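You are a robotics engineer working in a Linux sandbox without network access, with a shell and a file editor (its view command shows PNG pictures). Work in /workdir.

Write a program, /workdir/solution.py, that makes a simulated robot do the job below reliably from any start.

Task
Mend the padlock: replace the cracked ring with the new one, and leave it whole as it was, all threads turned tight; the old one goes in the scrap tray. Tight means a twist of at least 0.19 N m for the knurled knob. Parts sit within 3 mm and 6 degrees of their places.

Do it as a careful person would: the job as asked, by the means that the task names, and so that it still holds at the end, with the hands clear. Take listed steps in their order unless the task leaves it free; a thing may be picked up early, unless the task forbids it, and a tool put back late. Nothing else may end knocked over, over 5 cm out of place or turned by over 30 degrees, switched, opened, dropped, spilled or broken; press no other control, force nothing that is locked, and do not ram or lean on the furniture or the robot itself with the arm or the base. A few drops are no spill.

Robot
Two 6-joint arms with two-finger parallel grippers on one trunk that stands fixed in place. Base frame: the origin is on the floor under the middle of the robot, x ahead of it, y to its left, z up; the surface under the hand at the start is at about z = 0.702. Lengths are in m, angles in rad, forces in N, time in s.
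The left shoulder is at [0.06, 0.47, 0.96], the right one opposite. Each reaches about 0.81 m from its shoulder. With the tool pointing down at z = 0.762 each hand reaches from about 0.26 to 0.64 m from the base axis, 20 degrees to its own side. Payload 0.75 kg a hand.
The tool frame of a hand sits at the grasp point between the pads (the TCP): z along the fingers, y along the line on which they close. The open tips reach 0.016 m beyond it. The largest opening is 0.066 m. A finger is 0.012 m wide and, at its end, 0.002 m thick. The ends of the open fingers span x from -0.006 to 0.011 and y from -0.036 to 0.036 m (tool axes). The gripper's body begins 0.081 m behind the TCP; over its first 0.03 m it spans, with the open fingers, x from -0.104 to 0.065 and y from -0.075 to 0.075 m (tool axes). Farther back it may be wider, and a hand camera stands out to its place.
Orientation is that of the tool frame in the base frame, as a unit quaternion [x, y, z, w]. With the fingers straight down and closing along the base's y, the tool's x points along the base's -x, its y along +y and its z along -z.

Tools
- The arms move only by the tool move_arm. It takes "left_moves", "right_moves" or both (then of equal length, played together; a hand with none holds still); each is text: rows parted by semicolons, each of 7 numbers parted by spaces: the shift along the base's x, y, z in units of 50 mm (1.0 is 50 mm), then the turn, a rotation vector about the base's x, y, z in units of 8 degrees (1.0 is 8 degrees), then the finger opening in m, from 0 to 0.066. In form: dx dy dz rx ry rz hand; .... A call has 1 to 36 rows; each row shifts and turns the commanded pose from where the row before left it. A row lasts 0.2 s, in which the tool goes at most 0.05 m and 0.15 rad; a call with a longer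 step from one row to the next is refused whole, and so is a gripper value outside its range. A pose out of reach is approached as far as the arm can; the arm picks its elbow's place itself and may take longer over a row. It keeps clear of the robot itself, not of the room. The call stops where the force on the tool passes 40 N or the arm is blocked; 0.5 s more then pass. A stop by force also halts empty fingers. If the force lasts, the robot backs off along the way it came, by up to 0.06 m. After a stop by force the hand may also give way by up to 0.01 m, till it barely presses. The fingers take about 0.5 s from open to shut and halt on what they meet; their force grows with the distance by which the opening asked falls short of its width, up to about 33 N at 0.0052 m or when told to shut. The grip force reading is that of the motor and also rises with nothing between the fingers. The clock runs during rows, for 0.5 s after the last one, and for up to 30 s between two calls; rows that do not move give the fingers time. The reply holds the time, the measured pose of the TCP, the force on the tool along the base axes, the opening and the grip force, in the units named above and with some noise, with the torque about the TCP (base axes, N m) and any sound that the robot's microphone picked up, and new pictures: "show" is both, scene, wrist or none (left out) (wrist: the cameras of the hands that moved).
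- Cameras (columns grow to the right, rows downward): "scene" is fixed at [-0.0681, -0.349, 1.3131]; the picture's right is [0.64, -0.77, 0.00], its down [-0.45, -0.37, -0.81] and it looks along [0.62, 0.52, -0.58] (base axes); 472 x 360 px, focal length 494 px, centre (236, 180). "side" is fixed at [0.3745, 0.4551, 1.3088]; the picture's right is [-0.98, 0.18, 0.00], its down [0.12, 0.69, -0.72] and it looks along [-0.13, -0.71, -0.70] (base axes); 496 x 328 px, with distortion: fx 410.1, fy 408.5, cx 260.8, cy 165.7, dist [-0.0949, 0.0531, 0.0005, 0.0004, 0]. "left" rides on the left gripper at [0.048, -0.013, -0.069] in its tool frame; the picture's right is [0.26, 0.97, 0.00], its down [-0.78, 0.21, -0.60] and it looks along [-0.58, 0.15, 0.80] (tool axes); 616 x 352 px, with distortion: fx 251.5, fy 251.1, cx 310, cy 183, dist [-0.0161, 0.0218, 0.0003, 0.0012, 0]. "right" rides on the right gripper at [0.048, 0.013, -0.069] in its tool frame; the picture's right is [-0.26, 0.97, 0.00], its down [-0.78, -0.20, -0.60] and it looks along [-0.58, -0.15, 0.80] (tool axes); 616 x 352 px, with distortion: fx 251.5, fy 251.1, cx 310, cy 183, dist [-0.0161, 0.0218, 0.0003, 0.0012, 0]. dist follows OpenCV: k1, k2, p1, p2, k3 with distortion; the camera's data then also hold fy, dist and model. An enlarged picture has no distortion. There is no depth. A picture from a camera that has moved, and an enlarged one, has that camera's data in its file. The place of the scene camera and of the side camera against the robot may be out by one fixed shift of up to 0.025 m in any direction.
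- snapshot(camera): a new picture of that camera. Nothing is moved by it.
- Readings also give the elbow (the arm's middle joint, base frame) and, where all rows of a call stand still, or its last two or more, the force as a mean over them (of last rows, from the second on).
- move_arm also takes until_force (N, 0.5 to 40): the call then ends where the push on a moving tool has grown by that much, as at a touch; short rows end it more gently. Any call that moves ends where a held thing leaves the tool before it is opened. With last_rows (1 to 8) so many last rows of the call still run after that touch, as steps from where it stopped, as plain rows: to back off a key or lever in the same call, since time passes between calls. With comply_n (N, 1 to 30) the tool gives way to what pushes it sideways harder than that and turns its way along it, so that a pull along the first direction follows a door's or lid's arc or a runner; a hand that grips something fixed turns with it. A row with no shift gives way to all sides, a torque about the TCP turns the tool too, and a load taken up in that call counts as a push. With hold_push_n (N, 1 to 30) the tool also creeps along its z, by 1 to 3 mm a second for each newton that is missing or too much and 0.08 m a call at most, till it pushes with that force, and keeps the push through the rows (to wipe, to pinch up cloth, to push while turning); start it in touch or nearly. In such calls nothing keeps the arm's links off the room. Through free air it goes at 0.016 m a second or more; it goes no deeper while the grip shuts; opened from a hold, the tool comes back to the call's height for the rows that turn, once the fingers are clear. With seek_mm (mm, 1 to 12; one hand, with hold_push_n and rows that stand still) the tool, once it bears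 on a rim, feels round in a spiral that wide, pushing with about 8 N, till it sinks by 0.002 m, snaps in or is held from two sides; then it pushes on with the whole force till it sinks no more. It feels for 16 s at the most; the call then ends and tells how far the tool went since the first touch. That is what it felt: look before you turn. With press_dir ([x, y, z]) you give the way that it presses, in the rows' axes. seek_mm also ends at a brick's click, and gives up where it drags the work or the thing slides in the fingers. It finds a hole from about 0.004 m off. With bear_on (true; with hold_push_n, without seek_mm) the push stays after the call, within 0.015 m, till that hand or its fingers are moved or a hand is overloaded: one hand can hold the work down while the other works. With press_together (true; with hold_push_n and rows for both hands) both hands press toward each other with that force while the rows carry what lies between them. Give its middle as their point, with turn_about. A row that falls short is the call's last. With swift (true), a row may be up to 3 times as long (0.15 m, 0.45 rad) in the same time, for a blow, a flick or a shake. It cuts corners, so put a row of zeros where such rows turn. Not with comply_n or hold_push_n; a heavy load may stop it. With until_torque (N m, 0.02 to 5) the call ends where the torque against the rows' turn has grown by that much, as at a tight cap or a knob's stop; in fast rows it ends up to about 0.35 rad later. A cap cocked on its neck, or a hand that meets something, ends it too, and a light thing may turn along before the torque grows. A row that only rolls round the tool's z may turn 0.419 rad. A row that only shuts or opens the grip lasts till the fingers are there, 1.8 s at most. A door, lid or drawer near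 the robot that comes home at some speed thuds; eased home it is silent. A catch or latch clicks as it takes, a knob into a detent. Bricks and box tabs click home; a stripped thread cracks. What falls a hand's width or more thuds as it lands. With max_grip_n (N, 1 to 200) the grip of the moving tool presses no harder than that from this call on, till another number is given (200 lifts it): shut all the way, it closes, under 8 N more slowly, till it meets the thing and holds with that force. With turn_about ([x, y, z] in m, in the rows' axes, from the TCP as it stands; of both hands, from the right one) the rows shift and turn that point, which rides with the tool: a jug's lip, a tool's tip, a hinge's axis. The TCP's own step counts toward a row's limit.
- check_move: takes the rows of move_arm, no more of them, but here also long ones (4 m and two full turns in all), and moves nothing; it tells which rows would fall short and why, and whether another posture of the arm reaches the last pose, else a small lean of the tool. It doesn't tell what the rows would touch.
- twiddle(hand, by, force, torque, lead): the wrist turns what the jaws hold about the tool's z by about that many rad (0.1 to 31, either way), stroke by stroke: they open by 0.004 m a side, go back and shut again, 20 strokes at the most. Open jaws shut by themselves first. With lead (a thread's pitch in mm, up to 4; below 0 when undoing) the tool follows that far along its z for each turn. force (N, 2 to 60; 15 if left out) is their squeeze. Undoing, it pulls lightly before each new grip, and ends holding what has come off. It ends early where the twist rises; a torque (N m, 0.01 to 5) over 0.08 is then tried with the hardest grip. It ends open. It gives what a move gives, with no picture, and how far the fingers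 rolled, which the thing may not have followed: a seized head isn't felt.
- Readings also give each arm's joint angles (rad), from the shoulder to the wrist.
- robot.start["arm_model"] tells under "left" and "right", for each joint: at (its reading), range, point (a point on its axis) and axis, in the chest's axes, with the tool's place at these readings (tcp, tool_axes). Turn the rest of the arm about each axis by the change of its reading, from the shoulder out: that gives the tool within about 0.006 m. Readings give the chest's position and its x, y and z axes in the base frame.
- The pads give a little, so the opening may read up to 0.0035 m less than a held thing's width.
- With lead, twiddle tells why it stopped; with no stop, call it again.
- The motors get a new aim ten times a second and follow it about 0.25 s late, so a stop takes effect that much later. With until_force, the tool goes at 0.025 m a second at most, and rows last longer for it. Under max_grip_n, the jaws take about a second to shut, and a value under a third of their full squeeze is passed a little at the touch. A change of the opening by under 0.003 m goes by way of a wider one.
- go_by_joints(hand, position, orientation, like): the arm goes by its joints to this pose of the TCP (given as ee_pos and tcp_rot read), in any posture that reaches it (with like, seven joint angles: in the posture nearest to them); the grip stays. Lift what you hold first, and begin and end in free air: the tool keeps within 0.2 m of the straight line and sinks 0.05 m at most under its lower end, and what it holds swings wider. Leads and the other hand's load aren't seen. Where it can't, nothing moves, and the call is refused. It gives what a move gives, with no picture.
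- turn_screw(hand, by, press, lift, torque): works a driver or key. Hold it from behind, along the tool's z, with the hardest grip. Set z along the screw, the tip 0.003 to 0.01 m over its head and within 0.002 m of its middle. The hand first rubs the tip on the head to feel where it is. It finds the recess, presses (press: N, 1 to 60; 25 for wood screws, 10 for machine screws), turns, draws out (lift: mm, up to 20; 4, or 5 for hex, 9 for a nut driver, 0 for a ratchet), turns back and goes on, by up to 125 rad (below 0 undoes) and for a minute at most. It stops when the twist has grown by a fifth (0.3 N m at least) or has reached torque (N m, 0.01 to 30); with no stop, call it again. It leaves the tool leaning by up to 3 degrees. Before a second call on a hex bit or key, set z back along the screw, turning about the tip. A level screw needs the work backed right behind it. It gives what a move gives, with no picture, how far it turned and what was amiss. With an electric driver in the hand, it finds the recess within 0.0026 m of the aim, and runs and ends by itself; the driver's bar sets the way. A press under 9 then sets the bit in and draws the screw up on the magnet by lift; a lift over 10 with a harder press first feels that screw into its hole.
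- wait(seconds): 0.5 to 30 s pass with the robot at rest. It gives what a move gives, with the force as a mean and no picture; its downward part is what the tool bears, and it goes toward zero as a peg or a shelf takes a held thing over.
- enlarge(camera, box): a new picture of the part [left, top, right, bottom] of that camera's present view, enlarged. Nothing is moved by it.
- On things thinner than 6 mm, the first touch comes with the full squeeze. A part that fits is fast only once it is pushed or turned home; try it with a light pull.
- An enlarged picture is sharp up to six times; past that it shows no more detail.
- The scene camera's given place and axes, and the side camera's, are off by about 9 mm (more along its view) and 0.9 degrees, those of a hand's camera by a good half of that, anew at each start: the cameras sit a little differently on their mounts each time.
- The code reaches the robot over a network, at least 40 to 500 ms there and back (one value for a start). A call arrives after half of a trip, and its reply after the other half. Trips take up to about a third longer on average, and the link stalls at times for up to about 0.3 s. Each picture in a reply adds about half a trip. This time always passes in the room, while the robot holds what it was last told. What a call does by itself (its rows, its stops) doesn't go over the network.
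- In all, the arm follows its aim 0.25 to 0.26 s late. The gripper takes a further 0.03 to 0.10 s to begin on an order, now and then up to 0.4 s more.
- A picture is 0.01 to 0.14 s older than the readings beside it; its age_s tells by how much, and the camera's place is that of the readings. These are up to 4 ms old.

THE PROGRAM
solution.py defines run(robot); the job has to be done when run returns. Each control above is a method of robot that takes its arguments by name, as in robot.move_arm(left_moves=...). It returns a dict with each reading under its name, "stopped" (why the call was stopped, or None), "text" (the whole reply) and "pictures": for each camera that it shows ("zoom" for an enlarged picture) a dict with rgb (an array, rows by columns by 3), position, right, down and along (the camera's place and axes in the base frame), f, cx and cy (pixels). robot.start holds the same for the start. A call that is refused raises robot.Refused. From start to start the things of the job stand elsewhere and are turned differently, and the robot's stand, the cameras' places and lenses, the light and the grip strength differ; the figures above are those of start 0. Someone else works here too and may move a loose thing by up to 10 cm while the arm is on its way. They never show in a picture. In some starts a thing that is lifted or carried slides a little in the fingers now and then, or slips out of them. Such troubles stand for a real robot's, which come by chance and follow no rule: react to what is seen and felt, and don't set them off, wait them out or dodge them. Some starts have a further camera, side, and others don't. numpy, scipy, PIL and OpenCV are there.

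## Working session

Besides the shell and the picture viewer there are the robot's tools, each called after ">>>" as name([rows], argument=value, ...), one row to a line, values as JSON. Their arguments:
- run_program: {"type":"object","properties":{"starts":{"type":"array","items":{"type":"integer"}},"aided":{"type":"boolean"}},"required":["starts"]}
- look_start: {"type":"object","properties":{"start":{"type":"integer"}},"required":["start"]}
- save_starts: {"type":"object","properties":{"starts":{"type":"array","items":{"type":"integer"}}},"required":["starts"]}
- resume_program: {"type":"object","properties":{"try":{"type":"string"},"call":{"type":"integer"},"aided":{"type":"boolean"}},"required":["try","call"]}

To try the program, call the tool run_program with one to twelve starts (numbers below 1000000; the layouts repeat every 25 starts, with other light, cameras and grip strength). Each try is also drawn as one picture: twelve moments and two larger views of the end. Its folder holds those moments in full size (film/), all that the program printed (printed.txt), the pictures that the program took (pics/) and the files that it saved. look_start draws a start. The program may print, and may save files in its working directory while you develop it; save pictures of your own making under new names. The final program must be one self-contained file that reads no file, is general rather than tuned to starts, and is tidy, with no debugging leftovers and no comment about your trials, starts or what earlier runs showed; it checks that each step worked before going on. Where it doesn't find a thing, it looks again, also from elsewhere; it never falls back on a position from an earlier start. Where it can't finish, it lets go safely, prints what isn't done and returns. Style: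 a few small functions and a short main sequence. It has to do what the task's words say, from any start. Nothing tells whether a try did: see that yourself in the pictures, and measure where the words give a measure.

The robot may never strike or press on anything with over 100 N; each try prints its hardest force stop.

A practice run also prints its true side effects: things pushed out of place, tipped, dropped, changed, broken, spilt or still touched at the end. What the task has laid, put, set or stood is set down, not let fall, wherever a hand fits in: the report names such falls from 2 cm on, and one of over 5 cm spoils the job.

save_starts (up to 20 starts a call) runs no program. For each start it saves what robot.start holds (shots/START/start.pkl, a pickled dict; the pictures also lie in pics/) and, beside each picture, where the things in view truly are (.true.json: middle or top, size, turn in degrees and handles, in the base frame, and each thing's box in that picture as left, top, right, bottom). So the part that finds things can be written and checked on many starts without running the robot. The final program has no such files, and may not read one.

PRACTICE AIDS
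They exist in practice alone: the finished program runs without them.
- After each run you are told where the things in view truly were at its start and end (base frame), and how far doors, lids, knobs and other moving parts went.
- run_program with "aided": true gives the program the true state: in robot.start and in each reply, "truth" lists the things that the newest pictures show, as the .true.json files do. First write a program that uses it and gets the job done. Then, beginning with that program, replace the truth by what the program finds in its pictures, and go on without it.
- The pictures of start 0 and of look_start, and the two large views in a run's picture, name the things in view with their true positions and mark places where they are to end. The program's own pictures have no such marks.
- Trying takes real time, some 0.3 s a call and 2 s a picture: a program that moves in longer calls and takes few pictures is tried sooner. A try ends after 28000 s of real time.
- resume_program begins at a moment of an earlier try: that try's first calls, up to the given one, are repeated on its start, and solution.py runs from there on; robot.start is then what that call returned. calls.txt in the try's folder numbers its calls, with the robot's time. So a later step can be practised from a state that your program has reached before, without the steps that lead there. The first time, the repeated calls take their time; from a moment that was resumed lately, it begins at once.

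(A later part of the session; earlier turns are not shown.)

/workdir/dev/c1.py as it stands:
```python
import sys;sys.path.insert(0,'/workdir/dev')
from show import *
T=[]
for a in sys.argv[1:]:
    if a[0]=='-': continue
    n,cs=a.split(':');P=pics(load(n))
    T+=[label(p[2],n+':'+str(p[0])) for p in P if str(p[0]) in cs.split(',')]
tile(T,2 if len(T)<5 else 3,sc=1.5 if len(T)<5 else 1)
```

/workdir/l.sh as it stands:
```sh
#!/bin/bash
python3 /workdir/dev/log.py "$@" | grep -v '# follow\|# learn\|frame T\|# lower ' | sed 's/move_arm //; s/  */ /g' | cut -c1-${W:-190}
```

>>> run_program(starts=[124,125,126,131,133,136,143,145,146,147,148,149], aided=false)

```text
start 124: the program ran to its end; ended at 635 s after 415 calls; force stops 0; side effects: none; picture: runs/029_start124/film.png
truly, at the start (base frame, m): letter ring middle [0.475, 0.15, 0.73], turned -90.0 degrees; letter ring middle [0.475, 0.15, 0.742], turned -90.0 degrees; letter ring middle [0.475, 0.15, 0.754], turned -90.0 degrees; new ring middle [0.345, 0.231, 0.708], turned 170.0 degrees; end plate middle [0.494, 0.15, 0.777], turned -90.0 degrees; knurled knob middle [0.475, 0.15, 0.792], turned -90.0 degrees; cracked ring middle [0.475, 0.15, 0.766], turned -90.0 degrees; scrap top [0.53, 0.065, 0.716], turned -180.0 degrees; padlock frame middle [0.494, 0.15, 0.751], turned -90.0 degrees; mending board middle [0.475, 0.15, 0.711], turned -90.0 degrees; scrap tray middle [0.53, 0.065, 0.723], turned -180.0 degrees
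truly, at the end (base frame, m): letter ring middle [0.472, 0.152, 0.73], turned -92.0 degrees; letter ring middle [0.472, 0.152, 0.742], turned -92.0 degrees; letter ring middle [0.472, 0.152, 0.754], turned -92.0 degrees; new ring middle [0.472, 0.152, 0.766], turned -92.0 degrees; end plate middle [0.491, 0.151, 0.777], turned -92.0 degrees; knurled knob middle [0.472, 0.152, 0.792], turned -107.0 degrees; cracked ring middle [0.527, 0.067, 0.722], turned 106.0 degrees; scrap top [0.528, 0.066, 0.716], turned -180.0 degrees; padlock frame middle [0.491, 0.152, 0.751], turned -91.0 degrees
Trouble: stopped in row 2 (left hand): the held thing left the tool; the commanded pose is now the measured one
Trouble: stopped in row 16 (left hand): the held thing left the tool; the commanded pose is now the measured one
The padlock is mended.

start 125: the program ran to its end; ended at 682 s after 402 calls; force stops 0; side effects: none; picture: runs/029_start125/film.png
truly, at the start (base frame, m): letter ring middle [0.425, -0.05, 0.73], turned -90.0 degrees; letter ring middle [0.425, -0.05, 0.742], turned -90.0 degrees; letter ring middle [0.425, -0.05, 0.754], turned -90.0 degrees; new ring middle [0.365, -0.038, 0.718], turned 169.0 degrees; end plate middle [0.444, -0.05, 0.777], turned -90.0 degrees; knurled knob middle [0.425, -0.05, 0.792], turned -90.0 degrees; cracked ring middle [0.425, -0.05, 0.766], turned -90.0 degrees; scrap top [0.408, 0.053, 0.716], turned -151.0 degrees; scrap tray middle [0.408, 0.053, 0.723], turned -151.0 degrees; padlock frame middle [0.444, -0.05, 0.751], turned -90.0 degrees; mending board middle [0.425, -0.05, 0.711], turned -90.0 degrees; large screwdriver middle [0.791, -0.185, 0.955], turned 96.0 degrees; thin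 screwdriver middle [0.777, 0.02, 0.949], turned 70.0 degrees
truly, at the end (base frame, m): letter ring middle [0.422, -0.052, 0.73], turned -93.0 degrees; letter ring middle [0.422, -0.052, 0.742], turned -93.0 degrees; letter ring middle [0.422, -0.052, 0.754], turned -93.0 degrees; new ring middle [0.422, -0.052, 0.766], turned -91.0 degrees; end plate middle [0.44, -0.053, 0.777], turned -93.0 degrees; knurled knob middle [0.422, -0.052, 0.792], turned 109.0 degrees; cracked ring middle [0.406, 0.05, 0.722], turned -150.0 degrees; scrap top [0.408, 0.053, 0.716], turned -152.0 degrees; spanner middle [0.34, 0.65, 0.706], turned -10.0 degrees; steel tray middle [0.61, 0.425, 0.716], turned -88.0 degrees
The padlock is mended.

start 126: the program ran to its end; ended at 702 s after 455 calls; force stops 0; side effects: none; picture: runs/029_start126/film.png
truly, at the start (base frame, m): letter ring middle [0.425, 0.0, 0.73], turned -90.0 degrees; letter ring middle [0.425, 0.0, 0.742], turned -90.0 degrees; letter ring middle [0.425, 0.0, 0.754], turned -90.0 degrees; new ring middle [0.36, -0.062, 0.718], turned 83.0 degrees; end plate middle [0.444, 0.0, 0.777], turned -90.0 degrees; knurled knob middle [0.425, 0.0, 0.792], turned -90.0 degrees; cracked ring middle [0.425, 0.0, 0.766], turned -90.0 degrees; scrap top [0.32, 0.063, 0.713], turned 97.0 degrees; scrap tray middle [0.318, 0.063, 0.72], turned 97.0 degrees; padlock frame middle [0.444, 0.0, 0.751], turned -90.0 degrees; mending board middle [0.425, 0.0, 0.711], turned -90.0 degrees
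truly, at the end (base frame, m): letter ring middle [0.421, -0.003, 0.73], turned -92.0 degrees; letter ring middle [0.421, -0.003, 0.742], turned -92.0 degrees; letter ring middle [0.421, -0.003, 0.754], turned -92.0 degrees; new ring middle [0.421, -0.003, 0.766], turned -92.0 degrees; end plate middle [0.44, -0.004, 0.777], turned -92.0 degrees; knurled knob middle [0.421, -0.003, 0.792], turned 52.0 degrees; cracked ring middle [0.313, 0.062, 0.718], turned -108.0 degrees; scrap top [0.316, 0.062, 0.713], turned 93.0 degrees; spanner middle [0.34, 0.7, 0.706], turned -10.0 degrees; steel tray middle [0.61, 0.475, 0.716], turned -88.0 degrees
Trouble: the fingers did not meet the knob squarely
The padlock is mended.

start 131: the program ran to its end; ended at 702 s after 477 calls; force stops 0; side effects: none; picture: runs/029_start131/film.png
truly, at the start (base frame, m): letter ring middle [0.525, 0.1, 0.73], turned -90.0 degrees; letter ring middle [0.525, 0.1, 0.742], turned -90.0 degrees; letter ring middle [0.525, 0.1, 0.754], turned -90.0 degrees; new ring middle [0.427, 0.326, 0.708], turned -7.0 degrees; end plate middle [0.544, 0.1, 0.777], turned -90.0 degrees; knurled knob middle [0.525, 0.1, 0.792], turned -90.0 degrees; cracked ring middle [0.525, 0.1, 0.766], turned -90.0 degrees; scrap top [0.47, 0.18, 0.716], turned 90.0 degrees; padlock frame middle [0.544, 0.1, 0.751], turned -90.0 degrees; mending board middle [0.525, 0.1, 0.711], turned -90.0 degrees; scrap tray middle [0.47, 0.18, 0.723], turned 90.0 degrees; steel tray middle [0.71, 0.575, 0.716], turned -88.0 degrees
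truly, at the end (base frame, m): letter ring middle [0.52, 0.104, 0.73], turned -92.0 degrees; letter ring middle [0.52, 0.104, 0.742], turned -92.0 degrees; letter ring middle [0.52, 0.104, 0.754], turned -92.0 degrees; new ring middle [0.52, 0.104, 0.766], turned -92.0 degrees; end plate middle [0.539, 0.102, 0.777], turned -93.0 degrees; knurled knob middle [0.52, 0.103, 0.792], turned 128.0 degrees; cracked ring middle [0.468, 0.183, 0.722], turned -92.0 degrees; scrap top [0.467, 0.184, 0.716], turned 89.0 degrees; scrap tray middle [0.467, 0.184, 0.723], turned 89.0 degrees
The padlock is mended.

start 133: the program ran to its end; ended at 786 s after 508 calls; force stops 0; side effects: none; picture: runs/029_start133/film.png
truly, at the start (base frame, m): letter ring middle [0.475, -0.05, 0.73], turned -90.0 degrees; letter ring middle [0.475, -0.05, 0.742], turned -90.0 degrees; letter ring middle [0.475, -0.05, 0.754], turned -90.0 degrees; new ring middle [0.409, 0.083, 0.718], turned 92.0 degrees; end plate middle [0.494, -0.05, 0.777], turned -90.0 degrees; knurled knob middle [0.475, -0.05, 0.792], turned -90.0 degrees; cracked ring middle [0.475, -0.05, 0.766], turned -90.0 degrees; scrap top [0.496, -0.147, 0.716], turned -54.0 degrees; padlock frame middle [0.494, -0.05, 0.751], turned -90.0 degrees; mending board middle [0.475, -0.05, 0.711], turned -90.0 degrees; scrap tray middle [0.496, -0.147, 0.723], turned -54.0 degrees
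truly, at the end (base frame, m): letter ring middle [0.472, -0.051, 0.73], turned -91.0 degrees; letter ring middle [0.472, -0.051, 0.742], turned -91.0 degrees; letter ring middle [0.472, -0.051, 0.754], turned -91.0 degrees; new ring middle [0.472, -0.051, 0.766], turned -95.0 degrees; end plate middle [0.491, -0.052, 0.777], turned -91.0 degrees; knurled knob middle [0.472, -0.051, 0.792], turned 130.0 degrees; cracked ring middle [0.495, -0.147, 0.722], turned -93.0 degrees; scrap top [0.494, -0.148, 0.716], turned -53.0 degrees; spanner middle [0.39, 0.65, 0.706], turned -10.0 degrees
Trouble: stopped in row 23 (right hand): the held thing left the tool; the commanded pose is now the measured one
The padlock is mended.

start 136: the program ran to its end; ended at 618 s after 437 calls; force stops 0; side effects: none; picture: runs/029_start136/film.png
truly, at the start (base frame, m): letter ring middle [0.475, 0.05, 0.73], turned -90.0 degrees; letter ring middle [0.475, 0.05, 0.742], turned -90.0 degrees; letter ring middle [0.475, 0.05, 0.754], turned -90.0 degrees; new ring middle [0.574, 0.009, 0.713], turned 26.0 degrees; end plate middle [0.494, 0.05, 0.777], turned -90.0 degrees; knurled knob middle [0.475, 0.05, 0.792], turned -90.0 degrees; cracked ring middle [0.475, 0.05, 0.766], turned -90.0 degrees; scrap top [0.466, 0.183, 0.716], turned -167.0 degrees; padlock frame middle [0.494, 0.05, 0.751], turned -90.0 degrees; mending board middle [0.475, 0.05, 0.711], turned -90.0 degrees; scrap tray middle [0.466, 0.183, 0.723], turned -167.0 degrees
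truly, at the end (base frame, m): letter ring middle [0.472, 0.052, 0.73], turned -92.0 degrees; letter ring middle [0.472, 0.052, 0.742], turned -92.0 degrees; letter ring middle [0.472, 0.052, 0.754], turned -92.0 degrees; new ring middle [0.472, 0.052, 0.766], turned -92.0 degrees; end plate middle [0.49, 0.051, 0.777], turned -93.0 degrees; knurled knob middle [0.472, 0.052, 0.792], turned 128.0 degrees; cracked ring middle [0.464, 0.185, 0.722], turned 28.0 degrees; scrap top [0.464, 0.185, 0.716], turned -169.0 degrees; scrap tray middle [0.464, 0.185, 0.723], turned -169.0 degrees
The padlock is mended.

start 143: the program ran to its end; ended at 671 s after 433 calls; force stops 0; side effects: none; picture: runs/029_start143/film.png
truly, at the start (base frame, m): letter ring middle [0.475, -0.05, 0.73], turned -90.0 degrees; letter ring middle [0.475, -0.05, 0.742], turned -90.0 degrees; letter ring middle [0.475, -0.05, 0.754], turned -90.0 degrees; new ring middle [0.487, 0.074, 0.718], turned 23.0 degrees; end plate middle [0.494, -0.05, 0.777], turned -90.0 degrees; knurled knob middle [0.475, -0.05, 0.792], turned -90.0 degrees; cracked ring middle [0.475, -0.05, 0.766], turned -90.0 degrees; scrap top [0.475, -0.165, 0.716], turned -90.0 degrees; padlock frame middle [0.494, -0.05, 0.751], turned -90.0 degrees; mending board middle [0.475, -0.05, 0.711], turned -90.0 degrees; scrap tray middle [0.475, -0.165, 0.723], turned -90.0 degrees
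truly, at the end (base frame, m): letter ring middle [0.474, -0.05, 0.73], turned -91.0 degrees; letter ring middle [0.474, -0.05, 0.742], turned -91.0 degrees; letter ring middle [0.474, -0.05, 0.754], turned -91.0 degrees; new ring middle [0.474, -0.05, 0.766], turned -91.0 degrees; end plate middle [0.494, -0.05, 0.777], turned -92.0 degrees; knurled knob middle [0.474, -0.05, 0.792], turned 114.0 degrees; cracked ring middle [0.474, -0.166, 0.722], turned -92.0 degrees; scrap top [0.474, -0.165, 0.716], turned -90.0 degrees; spanner middle [0.39, 0.65, 0.706], turned -10.0 degrees; scrap tray middle [0.474, -0.165, 0.723], turned -90.0 degrees
Trouble: the fingers did not meet the knob squarely
The padlock is mended.

start 145: the program ran to its end; ended at 614 s after 376 calls; force stops 0; side effects: none; picture: runs/029_start145/film.png
truly, at the start (base frame, m): letter ring middle [0.475, 0.05, 0.73], turned -90.0 degrees; letter ring middle [0.475, 0.05, 0.742], turned -90.0 degrees; letter ring middle [0.475, 0.05, 0.754], turned -90.0 degrees; new ring middle [0.482, 0.226, 0.715], turned -139.0 degrees; end plate middle [0.494, 0.05, 0.777], turned -90.0 degrees; knurled knob middle [0.475, 0.05, 0.792], turned -90.0 degrees; cracked ring middle [0.475, 0.05, 0.766], turned -90.0 degrees; scrap top [0.475, -0.065, 0.716], turned -90.0 degrees; scrap tray middle [0.475, -0.065, 0.723], turned -90.0 degrees; padlock frame middle [0.494, 0.05, 0.751], turned -90.0 degrees; mending board middle [0.475, 0.05, 0.711], turned -90.0 degrees
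truly, at the end (base frame, m): letter ring middle [0.474, 0.051, 0.73], turned -92.0 degrees; letter ring middle [0.474, 0.051, 0.742], turned -92.0 degrees; letter ring middle [0.474, 0.051, 0.754], turned -92.0 degrees; new ring middle [0.474, 0.051, 0.766], turned -92.0 degrees; end plate middle [0.493, 0.05, 0.777], turned -92.0 degrees; knurled knob middle [0.474, 0.051, 0.792], turned -138.0 degrees; cracked ring middle [0.476, -0.064, 0.722], turned -47.0 degrees; scrap top [0.474, -0.064, 0.716], turned -90.0 degrees
The padlock is mended.

start 146: the program ran to its end; ended at 664 s after 458 calls; force stops 0; side effects: none; picture: runs/029_start146/film.png
truly, at the start (base frame, m): letter ring middle [0.475, 0.05, 0.73], turned -90.0 degrees; letter ring middle [0.475, 0.05, 0.742], turned -90.0 degrees; letter ring middle [0.475, 0.05, 0.754], turned -90.0 degrees; new ring middle [0.383, 0.112, 0.715], turned -57.0 degrees; end plate middle [0.494, 0.05, 0.777], turned -90.0 degrees; knurled knob middle [0.475, 0.05, 0.792], turned -90.0 degrees; cracked ring middle [0.475, 0.05, 0.766], turned -90.0 degrees; scrap top [0.475, -0.065, 0.716], turned -90.0 degrees; padlock frame middle [0.494, 0.05, 0.751], turned -90.0 degrees; mending board middle [0.475, 0.05, 0.711], turned -90.0 degrees; scrap tray middle [0.475, -0.065, 0.723], turned -90.0 degrees; steel tray middle [0.66, 0.525, 0.716], turned -88.0 degrees
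truly, at the end (base frame, m): letter ring middle [0.469, 0.056, 0.73], turned -92.0 degrees; letter ring middle [0.469, 0.056, 0.742], turned -92.0 degrees; letter ring middle [0.469, 0.056, 0.754], turned -92.0 degrees; new ring middle [0.469, 0.056, 0.766], turned -92.0 degrees; end plate middle [0.488, 0.055, 0.777], turned -92.0 degrees; knurled knob middle [0.469, 0.056, 0.792], turned 160.0 degrees; cracked ring middle [0.469, -0.062, 0.722], turned -85.0 degrees; scrap top [0.47, -0.06, 0.716], turned -90.0 degrees
Trouble: the knob has turned in the fingers
The padlock is mended.

start 147: the program ran to its end; ended at 873 s after 564 calls; force stops 0; side effects: pl body was pushed out of place; pl knob is still touched; picture: runs/029_start147/film.png
truly, at the start (base frame, m): letter ring middle [0.425, 0.0, 0.73], turned -90.0 degrees; letter ring middle [0.425, 0.0, 0.742], turned -90.0 degrees; letter ring middle [0.425, 0.0, 0.754], turned -90.0 degrees; new ring middle [0.473, 0.112, 0.718], turned -63.0 degrees; end plate middle [0.444, 0.0, 0.777], turned -90.0 degrees; knurled knob middle [0.425, 0.0, 0.792], turned -90.0 degrees; cracked ring middle [0.425, 0.0, 0.766], turned -90.0 degrees; scrap top [0.324, 0.024, 0.714], turned -62.0 degrees; padlock frame middle [0.444, 0.0, 0.751], turned -90.0 degrees; scrap tray middle [0.323, 0.024, 0.721], turned -62.0 degrees; mending board middle [0.425, 0.0, 0.711], turned -90.0 degrees
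truly, at the end (base frame, m): letter ring middle [0.315, 0.431, 0.973], turned -45.0 degrees; letter ring middle [0.318, 0.431, 0.985], turned -45.0 degrees; letter ring middle [0.32, 0.431, 0.997], turned -45.0 degrees; new ring middle [0.323, 0.431, 1.009], turned -46.0 degrees; end plate middle [0.34, 0.442, 1.016], turned -57.0 degrees; knurled knob middle [0.328, 0.432, 1.034], turned 153.0 degrees; cracked ring middle [0.314, 0.041, 0.718], turned -46.0 degrees; scrap top [0.315, 0.042, 0.712], turned -57.0 degrees; padlock frame middle [0.335, 0.442, 0.991], turned -55.0 degrees; spanner middle [0.34, 0.7, 0.706], turned -10.0 degrees; steel tray middle [0.61, 0.475, 0.716], turned -88.0 degrees
Trouble: stopped in row 12 (left hand): the held thing left the tool; the commanded pose is now the measured one
Trouble: the fingers did not meet the knob squarely
Trouble: stopped in row 13 (left hand): the held thing left the tool; the commanded pose is now the measured one
Trouble: stopped in row 5 (left hand): the held thing left the tool; the commanded pose is now the measured one
Trouble: stopped in row 7 (left hand): the held thing left the tool; the commanded pose is now the measured one
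Trouble: stopped in row 7 (left hand): the held thing left the tool; the commanded pose is now the measured one
Trouble: the knob sticks
Trouble: the knob sticks
Trouble: the knob sticks
Trouble: the knob sticks
Trouble: the knob sticks
Trouble: the knob sticks
Trouble: the knob sticks
Trouble: the knob sticks
Trouble: the knob sticks
Trouble: the knob sticks
Not done: screw the knob tight, see that the cracked ring is still in the tray

start 148: the program ran to its end; ended at 711 s after 401 calls; force stops 0; side effects: none; picture: runs/029_start148/film.png
truly, at the start (base frame, m): letter ring middle [0.425, 0.0, 0.73], turned -90.0 degrees; letter ring middle [0.425, 0.0, 0.742], turned -90.0 degrees; letter ring middle [0.425, 0.0, 0.754], turned -90.0 degrees; new ring middle [0.523, 0.05, 0.713], turned -119.0 degrees; end plate middle [0.444, 0.0, 0.777], turned -90.0 degrees; knurled knob middle [0.425, 0.0, 0.792], turned -90.0 degrees; cracked ring middle [0.425, 0.0, 0.766], turned -90.0 degrees; scrap top [0.365, 0.133, 0.716], turned -2.0 degrees; padlock frame middle [0.444, 0.0, 0.751], turned -90.0 degrees; scrap tray middle [0.365, 0.133, 0.723], turned -2.0 degrees; mending board middle [0.425, 0.0, 0.711], turned -90.0 degrees
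truly, at the end (base frame, m): letter ring middle [0.423, 0.003, 0.73], turned -92.0 degrees; letter ring middle [0.423, 0.003, 0.742], turned -92.0 degrees; letter ring middle [0.423, 0.003, 0.754], turned -92.0 degrees; new ring middle [0.423, 0.003, 0.766], turned -95.0 degrees; end plate middle [0.441, 0.002, 0.777], turned -93.0 degrees; knurled knob middle [0.423, 0.003, 0.792], turned 112.0 degrees; cracked ring middle [0.364, 0.135, 0.722], turned 0.0 degrees; scrap top [0.364, 0.136, 0.716], turned -3.0 degrees; scrap tray middle [0.364, 0.136, 0.723], turned -3.0 degrees; steel tray middle [0.61, 0.475, 0.716], turned -88.0 degrees
The padlock is mended.

start 149: the program ran to its end; ended at 528 s after 184 calls; force stops 0; side effects: pl plate is still touched; picture: runs/029_start149/film.png
truly, at the start (base frame, m): letter ring middle [0.475, 0.15, 0.73], turned -90.0 degrees; letter ring middle [0.475, 0.15, 0.742], turned -90.0 degrees; letter ring middle [0.475, 0.15, 0.754], turned -90.0 degrees; new ring middle [0.345, 0.231, 0.708], turned 170.0 degrees; end plate middle [0.494, 0.15, 0.777], turned -90.0 degrees; knurled knob middle [0.475, 0.15, 0.792], turned -90.0 degrees; cracked ring middle [0.475, 0.15, 0.766], turned -90.0 degrees; scrap top [0.53, 0.065, 0.716], turned -180.0 degrees; padlock frame middle [0.494, 0.15, 0.751], turned -90.0 degrees; mending board middle [0.475, 0.15, 0.711], turned -90.0 degrees; scrap tray middle [0.53, 0.065, 0.723], turned -180.0 degrees
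truly, at the end (base frame, m): letter ring middle [0.475, 0.15, 0.73], turned -89.0 degrees; letter ring middle [0.475, 0.15, 0.742], turned -89.0 degrees; letter ring middle [0.475, 0.15, 0.754], turned -89.0 degrees; new ring middle [0.345, 0.231, 0.708], turned 170.0 degrees; end plate middle [0.499, 0.163, 0.859], turned -89.0 degrees; knurled knob middle [0.478, 0.228, 0.723], turned 27.0 degrees; cracked ring middle [0.475, 0.15, 0.766], turned -89.0 degrees; scrap top [0.53, 0.065, 0.716], turned -180.0 degrees; padlock frame middle [0.494, 0.15, 0.751], turned -89.0 degrees; mending board middle [0.475, 0.15, 0.711], turned -90.0 degrees; scrap tray middle [0.53, 0.065, 0.723], turned -180.0 degrees; short screwdriver middle [0.865, 0.146, 0.951], turned 78.0 degrees; studded bracket middle [0.866, 0.06, 0.956], turned -87.0 degrees; striped rag middle [0.87, 0.27, 0.956], its own corners [[0.837, 0.452, 0.942], [0.798, 0.144, 0.942], [0.966, 0.157, 0.942], [0.984, 0.344, 0.942]], 60% lying open; large screwdriver middle [0.841, 0.015, 0.955], turned 96.0 degrees; studded bracket middle [0.918, 0.09, 0.956], turned -71.0 degrees
Trouble: there is no room to set the end plate down
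Trouble: there is no room to set the end plate down
Trouble: there is no room to set the end plate down
Trouble: there is no room to set the end plate down
Trouble: there is no room to set the end plate down
Trouble: there is no room to set the end plate down
Trouble: there is no room to set the end plate down
Trouble: there is no room to set the end plate down
Trouble: there is no room to set the end plate down
Trouble: there is no room to set the end plate down
Trouble: there is no room to set the end plate down
Trouble: there is no room to set the end plate down
Trouble: there is no room to set the end plate down
Trouble: there is no room to set the end plate down
Trouble: there is no room to set the end plate down
Trouble: there is no room to set the end plate down
Trouble: there is no room to set the end plate down
Trouble: there is no room to set the end plate down
Trouble: there is no room to set the end plate down
Trouble: there is no room to set the end plate down
Trouble: there is no room to set the end plate down
Trouble: there is no room to set the end plate down
Trouble: there is no room to set the end plate down
Trouble: there is no room to set the end plate down
Trouble: there is no room to set the end plate down
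Trouble: there is no room to set the end plate down
Trouble: there is no room to set the end plate down
Trouble: there is no room to set the end plate down
Trouble: there is no room to set the end plate down
Trouble: there is no room to set the end plate down
Trouble: there is no room to set the end plate down
Trouble: there is no room to set the end plate down
Trouble: there is no room to set the end plate down
Trouble: there is no room to set the end plate down
Not done: take off the end plate, scrap the cracked ring, fit the new ring, put the end plate back, screw the knob tight, see that the cracked ring is still in the tray
```

```bash
cd /workdir; export OMP_NUM_THREADS=1 OPENBLAS_NUM_THREADS=1; for s in 124 125 126 131 133 136 143 145 146 147 148 149; do W=400 ./l.sh 029.$s -m > /tmp/l$s.txt; done; grep -E "STEP|inspect|TROUBLE|held|match|calib" /tmp/l149.txt | cut -c1-150 | head -32; grep -n -B8 -m1 TROUBLE /tmp/l149.txt | cut -c1-150
```

```text
0 # STEP step=survey thing=
4 # match thing=wood score=0.7262 T=[469.2 145.7 712. ] yaw 0.0 tilt 0.0
13 # match thing=red score=0.5587 T=[ 48.5 -87.2 4. ] yaw 0.0 tilt 0.0
13 # match thing=blue score=0.3377 T=[-128.8 74.7 4. ] yaw 0.0 tilt 0.0
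13 # match thing=red score=0.5435 T=[ 48.5 -87.2 4. ] yaw -90.0 tilt 0.0
13 # match thing=blue score=0.3395 T=[0. 0. 4.] yaw 0.0 tilt 0.0
13 # calibrated seen=[np.True_, np.True_, np.True_]
19 # inspect thing=scrap tray share=0.852 T=[ 55.1 -85.2 11. ] yaw -179.8 tilt 0.0
28 # inspect thing=new ring share=0.09271 T=[-13.5 -29.2 53.2] yaw 177.1 tilt 68.9
34 # match thing=blue score=0.3651 T=[-125.6 76.3 4. ] yaw 0.0 tilt 0.0
44 # inspect thing=new ring share=0.9282 T=[-130.3 80.5 -4. ] yaw 88.8 tilt 180.0
44 # STEP step=set_aside thing=knob
46 # inspect thing=knob step=[-0.2 -0. 0.7][ 0. -0. 0.] share=0.6848 T=[-0.2 -0. 80.7] yaw 0.0 tilt 0.0
56 # inspect thing=knob step=[-0.5 -0. 0.1][-0. -0. 0.] share=0.6667 T=[-0.7 -0.1 81.8] yaw 0.0 tilt 0.0
67 # inspect thing=knob step=[ 0.2 -0.5 0. ][ 0. -0. 0.] share=0.6836 T=[-0.5 -0.5 82.9] yaw 0.0 tilt 0.0
77 # inspect thing=knob step=[ 0.2 -0.1 -0.2][ 0. -0. -0.] share=0.7 T=[-0.3 -0.6 83.7] yaw -0.0 tilt 0.0
88 # inspect thing=knob step=[-0.5 0.7 0.2][ 0. -0. -0.] share=0.7097 T=[-0.8 0.1 84.9] yaw -0.0 tilt 0.0
101 # inspect thing=knob step=[ 0.1 -0.6 0.1][-0. -0. -0.] share=0.7487 T=[-0.7 -0.5 86. ] yaw -0.0 tilt 0.0
111 # inspect thing=knob step=[ 0. -0.2 -0.1][0. 0. 0.] share=0.7437 T=[-0.7 -0.8 87. ] yaw 0.0 tilt 0.0
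122 # inspect thing=knob step=[-0.1 0.1 -0.2][0. 0. 0.] share=0.7358 T=[-0.8 -0.7 87.8] yaw 0.0 tilt 0.0
130 # inspect thing=knob step=[-0.1 0.1 -0.3][-0.3 0.2 -0.7] share=0.4854 T=[ -3. 1.9 120.6] yaw -0.2 tilt 1.1
130 # held step=[-0.9 0.1 0.9][ 0.2 0.7 110.7]
140 # inspect thing=knob step=[ 0.7 -0.3 0.1][ 0. -0. -1.2] share=0.5767 T=[ 2.9 78.6 11.1] yaw -96.9 tilt 0.0
140 # STEP step=set_aside thing=knob
140 # STEP step=set_aside thing=end plate
143 # inspect thing=end plate step=[-0.2 0.4 0.5][0. 0.1 1.3] share=0.8581 T=[18.8 0.4 65.5] yaw 1.3 tilt 0.1
150 # inspect thing=end plate step=[-0.2 -0. 0.2][-0.1 0. -0.2] share=0.8218 T=[ 17.9 1. 105.7] yaw 1.2 tilt 0.5
150 # held step=[-0.3 -0. -1.5][ 0.3 -0.4 -0.2]
150 # TROUBLE why=there is no room to set the end plate down
150 # STEP step=set_aside thing=end plate
153 # TROUBLE why=there is no room to set the end plate down
153 # STEP step=set_aside thing=end plate
202-147 285.5 l [0.499, 0.1547, 0.7896] F [-2.48, 1.89, 1.54] M [0.0, -0.13, -0.01] g 0.0357 33.0 j3 1.05 j6 0.62 
203-147 # closed miss=[ 0.5 -0.4 1.3][-0.2 -0.5 0.4] opening=0.0357
204-148 286.7 l [0.4992, 0.1547, 0.8017] F [0.8, -0.2, -3.0] M [-0.02, -0.02, 0.01] g 0.0357 32.9 j3 1.04 j6 0.62 
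205-148 # pull step=[ 0.2 -0. 12.1][-0. 0.1 0.1] pull=3
206-149 288.8 l [0.4987, 0.1551, 0.8294] F [0.4, 0.1, -3.6] M [-0.01, -0.01, 0.0] g 0.0357 33.2 j3 1.02 j6 0.62 
207-149 # lifted pull=3.6
208-150 # inspect thing=end plate step=[-0.2 -0. 0.2][-0.1 0. -0.2] share=0.8218 T=[ 17.9 1. 105.7] yaw 1.2 tilt 0.5
209-150 # held step=[-0.3 -0. -1.5][ 0.3 -0.4 -0.2]
210:150 # TROUBLE why=there is no room to set the end plate down
```

```bash
cd /workdir && grep -E "STEP|inspect|TROUBLE|held|pull|lowered|closed|started|pick" /tmp/l147.txt | awk '$1>250' | sed -E 's/step=\[[^]]*\]\[[^]]*\] share/share/; s/; the commanded.*//' | cut -c1-130 | head -90
```

```text
257 # lowered miss=[-0.5 -0.3 -2.2][1.1 1.3 0. ]
259 # lowered miss=[ 0.7 -0.1 -0.1][ 1.4 1.4 -0.1]
260 # started T=[ 1.2 -1.6 88. ] yaw 160.3 tilt 2.0
263 # STEP step=screw_on thing=knob
265 # inspect thing=knob share=0.7435 T=[-0.2 0.4 87.3] yaw 0.0 tilt 0.0
269 # closed miss=[-0.6 0.2 0.5][0.9 1. 0.1] opening=0.0259
276 # inspect thing=knob share=0.7033 T=[-0.3 0.7 87. ] yaw 0.0 tilt 0.0
279 # closed miss=[ 0.6 -1.4 1.5][0.9 0.5 0.1] opening=0.0259
285 # inspect thing=knob share=0.6973 T=[ 0.1 0.4 86.1] yaw -0.0 tilt 0.0
292 # closed miss=[-0.1 0.3 0.1][1.7 0.3 0.1] opening=0.026
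298 # inspect thing=knob share=0.6969 T=[ 0.7 0.5 85. ] yaw 0.0 tilt 0.0
302 # closed miss=[0.1 0.1 0.7][1.1 0.6 0.2] opening=0.0259
308 # inspect thing=knob share=0.7322 T=[ 0.5 1.6 83. ] yaw 0.0 tilt 0.0
312 # closed miss=[ 0.1 -0.8 1.3][ 0.9 0.5 -0.1] opening=0.024
318 # inspect thing=knob share=0.6548 T=[ 4.1 2.2 86.6] yaw -0.0 tilt 0.0
325 # closed miss=[ 0.5 0.8 -1.8][1.2 0.8 0.3] opening=0.0252
331 # inspect thing=knob share=0.7352 T=[ 3.6 3. 85.7] yaw 0.0 tilt 0.0
334 # closed miss=[-0.2 0.6 1.2][1. 0.6 0.1] opening=0.0252
340 # inspect thing=knob share=0.6958 T=[ 3.5 3. 84.7] yaw 0.0 tilt 0.0
344 # closed miss=[ 0.6 -0.2 1. ][1.1 0.3 0.4] opening=0.0255
345 592.0 l [0.4408, 0.0137, 0.7984] F [0.4, 0.9, 0.2] M [-0.04, -0.01, -0.03] g 0.0 17.2 j3 0.47 j6 -1.44 stopped in row 12 (left
345 # TROUBLE why=stopped in row 12 (left hand): the held thing left the tool
345 # STEP step=screw_on thing=knob
352 # inspect thing=knob share=0.6884 T=[ 2.7 2.9 84.5] yaw -0.0 tilt 0.0
354 # closed miss=[-0.2 -0.5 3.3][0.5 0.5 0.1] opening=0.0253
354 # TROUBLE why=the fingers did not meet the knob squarely
354 # STEP step=screw_on thing=knob
360 # inspect thing=knob share=0.7176 T=[ 2.4 3. 84.9] yaw 0.0 tilt 0.0
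363 # closed miss=[ 0.1 -0.6 1.9][0.8 0.6 0.1] opening=0.0253
364 623.3 l [0.4406, 0.0136, 0.7991] F [-0.1, 2.7, -0.3] M [-0.05, 0.03, 0.03] g 0.0 16.9 j3 0.46 j6 -1.56 stopped in row 13 (left
364 # TROUBLE why=stopped in row 13 (left hand): the held thing left the tool
364 # STEP step=screw_on thing=knob
371 # inspect thing=knob share=0.7458 T=[ 1.6 1.9 84.5] yaw 0.0 tilt 0.0
376 # closed miss=[ 0.8 -0.1 1.8][1.9 1.1 0. ] opening=0.0252
377 646.3 l [0.4121, -0.006, 0.7947] F [0.9, -0.9, -0.2] M [0.07, 0.0, -0.03] g 0.0 19.0 j3 0.56 j6 1.36 stopped in row 5 (left ha
377 # TROUBLE why=stopped in row 5 (left hand): the held thing left the tool
377 # STEP step=screw_on thing=knob
383 # inspect thing=knob share=0.6994 T=[ 5.6 1.2 84.8] yaw -0.0 tilt 0.0
390 # closed miss=[ 0.5 -0.8 1.5][ 1.9 0.9 -0.1] opening=0.0253
391 665.6 l [0.4166, -0.0057, 0.7974] F [-0.4, 0.6, 0.7] M [0.05, 0.02, -0.05] g 0.0 19.2 j3 0.50 j6 0.95 stopped in row 7 (left h
391 # TROUBLE why=stopped in row 7 (left hand): the held thing left the tool
391 # STEP step=screw_on thing=knob
397 # inspect thing=knob share=0.6322 T=[11.7 -0.8 84.8] yaw 0.0 tilt 0.0
425 # closed miss=[ 0.9 -0.1 -0.9][2.8 2.2 0.2] opening=0.0255
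432 # inspect thing=knob share=0.7223 T=[10.8 2.2 84.5] yaw -0.0 tilt 0.0
449 # closed miss=[ 1. -1.1 1.2][2. 1.4 0. ] opening=0.0255
450 739.1 l [0.4235, -0.0026, 0.7959] F [-1.7, 0.3, 0.7] M [0.03, -0.02, -0.03] g 0.0 18.8 j3 0.47 j6 0.99 stopped in row 7 (left 
450 # TROUBLE why=stopped in row 7 (left hand): the held thing left the tool
450 # STEP step=screw_on thing=knob
456 # inspect thing=knob share=0.5051 T=[19.6 0.2 84.4] yaw -0.7 tilt 0.0
456 # pick T=[19.6 0.2 84.4] yaw -0.7 tilt 0.0 tool=[18.2 1.7 95.3] yaw 131.3 tilt 165.0
459 # closed miss=[-0.1 -0.1 -0. ][ 0.1 -0.1 -0.1] opening=0.0259
460 # pull step=[-1.2 1. -0.1][ 0.4 0.3 -0.1] pull=5.4
461 # TROUBLE why=the knob sticks
461 # STEP step=screw_on thing=knob
467 # inspect thing=knob share=0.658 T=[19.1 0.8 84.4] yaw -0.3 tilt 0.0
467 # pick T=[19.1 0.8 84.4] yaw -0.3 tilt 0.0 tool=[17.8 2.4 95.3] yaw 131.7 tilt 165.0
470 # closed miss=[ 0.1 -0.3 0.7][ 0.3 0. -0.2] opening=0.0259
471 # pull step=[-1.2 1.2 0.3][ 0.5 0.4 -0. ] pull=6.6
472 # TROUBLE why=the knob sticks
472 # STEP step=screw_on thing=knob
478 # inspect thing=knob share=0.6593 T=[18.8 1.2 84.5] yaw -1.1 tilt 0.0
478 # pick T=[18.8 1.2 84.5] yaw -1.1 tilt 0.0 tool=[17.4 2.8 95.3] yaw 130.9 tilt 165.0
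483 # closed miss=[-0.1 0.5 0.3][ 0.3 0.3 -0.1] opening=0.0259
484 # pull step=[-1.7 1.7 0.2][ 0.6 0.5 -0. ] pull=7.2
485 # TROUBLE why=the knob sticks
485 # STEP step=screw_on thing=knob
491 # inspect thing=knob share=0.6885 T=[17.8 2.3 84.5] yaw -0.8 tilt 0.0
491 # pick T=[17.8 2.3 84.5] yaw -0.8 tilt 0.0 tool=[16.4 3.9 95.3] yaw 131.2 tilt 165.0
495 # closed miss=[ 0.6 -0.9 1.3][-0.7 -0.4 -0. ] opening=0.0259
496 # pull step=[-1. 0.5 0.1][ 0.3 0.2 -0.1] pull=4.6
497 # pull step=[-1.4 0.9 0.3][ 0.4 0.3 -0.1] pull=3.6
498 # pull step=[-2. 1.9 0.3][ 0.7 0.5 -0.2] pull=4.6
499 # pull step=[-3. 3.1 1.2][ 1.2 0.9 -0.2] pull=6.6
500 # TROUBLE why=the knob sticks
500 # STEP step=screw_on thing=knob
506 # inspect thing=knob share=0.6843 T=[17. 2.9 84.3] yaw -1.6 tilt 0.0
506 # pick T=[17. 2.9 84.3] yaw -1.6 tilt 0.0 tool=[16.4 3.7 94.6] yaw 130.4 tilt 170.0
509 # closed miss=[-0.8 -0.2 -0.2][ 0.2 0.2 -0.4] opening=0.0257
510 # pull step=[-1. 0.2 -0.1][ 0.1 0.3 -0.2] pull=7
510 # TROUBLE why=the knob sticks
510 # STEP step=screw_on thing=knob
516 # inspect thing=knob share=0.7013 T=[17.7 2.4 84.4] yaw -2.2 tilt 0.0
516 # pick T=[17.7 2.4 84.4] yaw -2.2 tilt 0.0 tool=[16.2 3.9 95.2] yaw 135.8 tilt 165.0
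519 # closed miss=[-0.5 0.5 -0. ][0.1 0. 0.3] opening=0.0259
520 # pull step=[-0.4 0.3 0.1][ 0.2 0.1 -0.1] pull=5.4
520 # TROUBLE why=the knob sticks
520 # STEP step=screw_on thing=knob
526 # inspect thing=knob share=0.6252 T=[17.8 2.6 84.4] yaw -3.9 tilt 0.1
526 # pick T=[17.8 2.6 84.4] yaw -3.9 tilt 0.1 tool=[16.4 4.1 95.3] yaw 134.2 tilt 165.0
```

```bash
cd /workdir && export OMP_NUM_THREADS=1 OPENBLAS_NUM_THREADS=1; awk '$1>=302 && $1<=327' /tmp/l147.txt | grep -v settle | cut -c1-210; python3 dev/log.py 029.147 300 345 | grep -E "frame|learn" | cut -c1-130; python3 dev/c1.py 029.147:307,317,339,455 -n
```

```text
302 517.3 l [0.4295, 0.0006, 0.8001] F [-3.16, 3.9, 1.3] M [-0.07, -0.14, 0.04] g 0.0259 33.3 j3 0.46 j6 2.61 
302 # closed miss=[0.1 0.1 0.7][1.1 0.6 0.2] opening=0.0259
303 521.0 l [0.4292, 0.0007, 0.799] F [0.3, -3.1, 3.0] M [0.21, 0.04, 0.04] g 0.0259 33.2 j3 0.45 j6 -2.58 
304 522.1 l [0.4292, 0.0006, 0.7991] F [-0.1, -2.1, 1.1] M [0.05, 0.04, -0.01] g 0.0259 33.3 j3 0.45 j6 -2.58 
305 523.3 l [0.4295, 0.0002, 0.799] F [1.91, -2.41, 0.0] M [0.01, 0.06, -0.02] g 0.0408 0.1 j3 0.45 j6 -2.58 
306 525.0 l [0.4286, 0.0002, 0.8267] F [0.6, -0.9, -1.3] M [-0.02, -0.04, -0.02] g 0.0408 0.0 j3 0.40 j6 -2.57 
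307 528.6 l [0.4286, 0.0001, 0.83] F [-2.9, 4.3, 1.4] M [0.01, -0.03, -0.01] g 0.0408 0.2 j3 0.38 j6 2.60 
308 # inspect thing=knob step=[-0.3 1.1 -2. ][-0. -0. 0.] share=0.7322 T=[ 0.5 1.6 83. ] yaw 0.0 tilt 0.0
309 530.4 l [0.4282, 0.0041, 0.8207] F [0.8, -0.2, 0.4] M [0.04, 0.05, -0.04] g 0.0408 0.0 j3 0.45 j6 2.62 
310 532.0 l [0.4288, 0.0034, 0.7964] F [-0.6, -0.9, 1.2] M [0.01, 0.0, 0.04] g 0.0408 0.0 j3 0.46 j6 2.62 
311 533.2 l [0.4274, 0.0047, 0.7936] F [3.7, -5.6, -1.8] M [0.06, 0.01, -0.01] g 0.0408 0.1 j3 0.49 j6 2.62 
312 534.3 l [0.4275, 0.0046, 0.7938] F [2.38, -3.05, -0.39] M [0.0, 0.03, 0.0] g 0.024 33.3 j3 0.49 j6 2.62 
312 # closed miss=[ 0.1 -0.8 1.3][ 0.9 0.5 -0.1] opening=0.024
313 538.8 l [0.4273, 0.0058, 0.794] F [-3.6, 4.1, 0.0] M [-0.02, 0.03, 0.45] g 0.024 33.4 j3 0.48 j6 -2.56 
314 539.9 l [0.4271, 0.0061, 0.7939] F [0.6, -0.1, -0.3] M [-0.01, -0.03, -0.03] g 0.024 32.9 j3 0.48 j6 -2.56 
315 541.1 l [0.4271, 0.0059, 0.7939] F [-0.53, 0.76, -0.64] M [0.01, -0.03, -0.03] g 0.041 0.0 j3 0.48 j6 -2.56 
316 542.9 l [0.4275, 0.0056, 0.8216] F [-0.2, -1.1, -1.6] M [-0.07, -0.01, 0.0] g 0.041 0.0 j3 0.41 j6 -2.56 
317 546.6 l [0.4278, 0.0047, 0.8253] F [-1.3, 1.7, -1.6] M [-0.01, -0.04, 0.0] g 0.041 0.1 j3 0.38 j6 2.61 
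318 # inspect thing=knob step=[3.6 0.6 3.7][-0. -0. -0.] share=0.6548 T=[ 4.1 2.2 86.6] yaw -0.0 tilt 0.0
319 548.3 l [0.4301, 0.006, 0.8211] F [0.1, 0.1, -0.8] M [0.02, 0.05, -0.03] g 0.041 0.1 j3 0.42 j6 2.62 
320 549.6 l [0.4305, 0.0044, 0.8215] F [0.8, -1.2, -0.8] M [0.05, -0.02, 0.01] g 0.041 0.0 j3 0.43 j6 2.62 
321 551.1 l [0.4307, 0.0024, 0.8015] F [-0.3, -0.9, 1.0] M [0.05, 0.01, 0.02] g 0.041 0.1 j3 0.49 j6 2.62 
322 552.3 l [0.4307, 0.0038, 0.8028] F [-3.1, 4.4, -0.1] M [-0.04, 0.0, 0.03] g 0.041 0.1 j3 0.47 j6 2.62 
323 553.4 l [0.4326, 0.0029, 0.8019] F [0.2, -0.3, 0.5] M [-0.01, 0.05, -0.01] g 0.041 0.1 j3 0.48 j6 2.62 
324 554.6 l [0.4304, 0.0035, 0.8004] F [-2.4, 3.3, 0.1] M [0.02, -0.06, 0.0] g 0.041 0.0 j3 0.46 j6 2.61 
325 555.7 l [0.4307, 0.0034, 0.8005] F [-2.05, 3.08, 0.16] M [-0.11, 0.0, 0.04] g 0.0252 32.8 j3 0.45 j6 2.61 
325 # closed miss=[ 0.5 0.8 -1.8][1.2 0.8 0.3] opening=0.0252
326 559.3 l [0.4311, 0.0046, 0.7995] F [0.2, -1.2, 0.0] M [0.11, 0.14, 0.01] g 0.0252 32.8 j3 0.45 j6 -2.57 
327 560.5 l [0.4311, 0.0047, 0.7994] F [2.6, -3.3, -0.4] M [0.1, 0.03, 0.01] g 0.0252 32.8 j3 0.45 j6 -2.58 
308   # learn step=[-2.7  3.1 -3.9][ 0.7  0.5 -0.1] share=0.7155
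308   # frame T=[ 0.4 -0.9  0. ] yaw 1.2 tilt 0.0 share=0
318   # learn step=[ 0.6 -0.2  0.9][-0.1 -0.1  0. ] share=0.2378
331   # learn step=[-0.5 -0.7  0.9][-0.1  0.   0. ] share=0.2927
340   # learn step=[-1.4  0.2  0.5][0.1 0.2 0. ] share=0.2703Traceback (most recent call last):
  File "/workdir/dev/c1.py", line 8, in <module>
    tile(T,2 if len(T)<5 else 3,sc=1.5 if len(T)<5 else 1)
    ~~~~^^^^^^^^^^^^^^^^^^^^^^^^^^^^^^^^^^^^^^^^^^^^^^^^^^
  File "/workdir/dev/util.py", line 27, in tile
    H=max(t.shape[0] for t in T);W=max(t.shape[1] for t in T);U=[]
ValueError: max() iterable argument is empty
```

View /workdir/v/a.png

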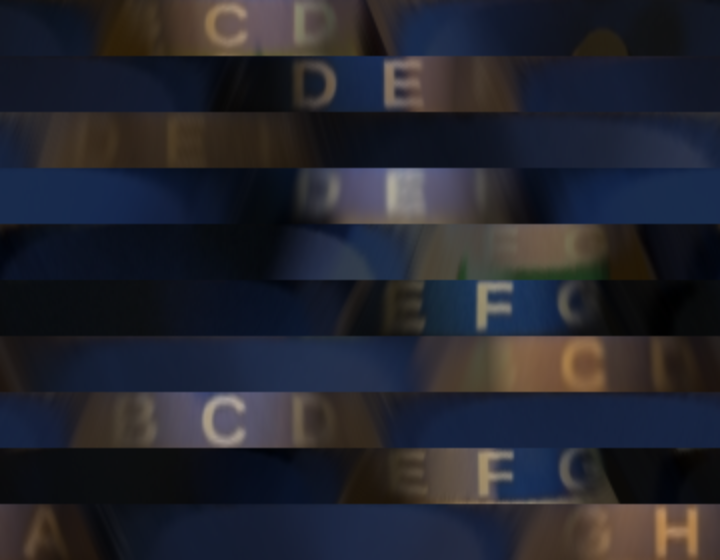

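```bash
cd /workdir && export OMP_NUM_THREADS=1 OPENBLAS_NUM_THREADS=1; python3 dev/log.py 029.147 | grep -E "learn" | sed -E 's/ +/ /g; s/ # learn step=/ /; s/\]\[[^]]*\] share=/] /' | awk '$1>200 || ($1>30&&$1<120)' | cut -c1-30 | tr '\n' ';'; python3 dev/c1.py 029.147:298,308,318,456
```

```text
31 [ 0.1 0.3 -1.3] 0.9541;43 [ 0.3 0. -0.1] 0.9541;53 [ 0.4 -0.3 0. ] 0.9554;66 [-0.8 0.3 -0.1] 0.9533;75 [-0.1 -0. 0.3] 0.9537;85 [ 0.9 -0.1 0.1] 0.9519;95 [-1.4 0.9 -2.2] 0.9519;107 [ 1.7 -1.2 2. ] 0.9528;117 [-1.4 -0.5 -1.3] 0.9577;213 [-0.3 0.1 -0.3] 0.9796;216 [ 0.5 -0. 0.6] 0.9457;224 [-0.3 0.1 -0.4] 0.9315;226 [ 0.3 -0.6 0.1] 0.9624;239 [ 0.5 -0.4 -0.3] 0.9658;242 [-0.3 -0.2 0.4] 0.9563;248 [ 0.5 0.5 -0.6] 0.9673;250 [-0.3 0.3 0.3] 0.9643;265 [ 0.3 -0.5 -0.1] 0.9691;276 [-0.4 0.5 0.2] 0.9514;285 [ 0.5 -0.1 -0.1] 0.95;298 [-0.2 -0.4 -0.1] 0.9689;308 [-2.7 3.1 -3.9] 0.7155;318 [ 0.6 -0.2 0.9] 0.2378;331 [-0.5 -0.7 0.9] 0.2927;340 [-1.4 0.2 0.5] 0.2703;352 [-1.4 0.1 1. ] 0.3312;360 [-0.5 0.8 1.3] 0.2353;371 [-1.5 -1. 1.9] 0.2961;383 [-1.1 -0.9 2.8] 0.2971;397 [-3.1 2.7 -2.6] 0.2857;432 [-0. -1.9 4.7] 0.2778;456 [ 0.7 0.3 -0.8] 0.2344;467 [-0.4 0. 1.5] 0.2372;478 [-0.1 -2.3 0.8] 0.2263;491 [0. 0.2 0.3] 0.2564;506 [ 0.6 0. -0.7] 0.2548;516 [-0.2 0.4 -0.3] 0.2671;526 [-1.2 0.1 -0.2] 0.288;536 [0.9 0.8 1.6] 0.2933;546 [ 0.4 -0.9 -0.6] 0.2177;557 [ 0.4 -1. -1. ] 0.2683;
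```

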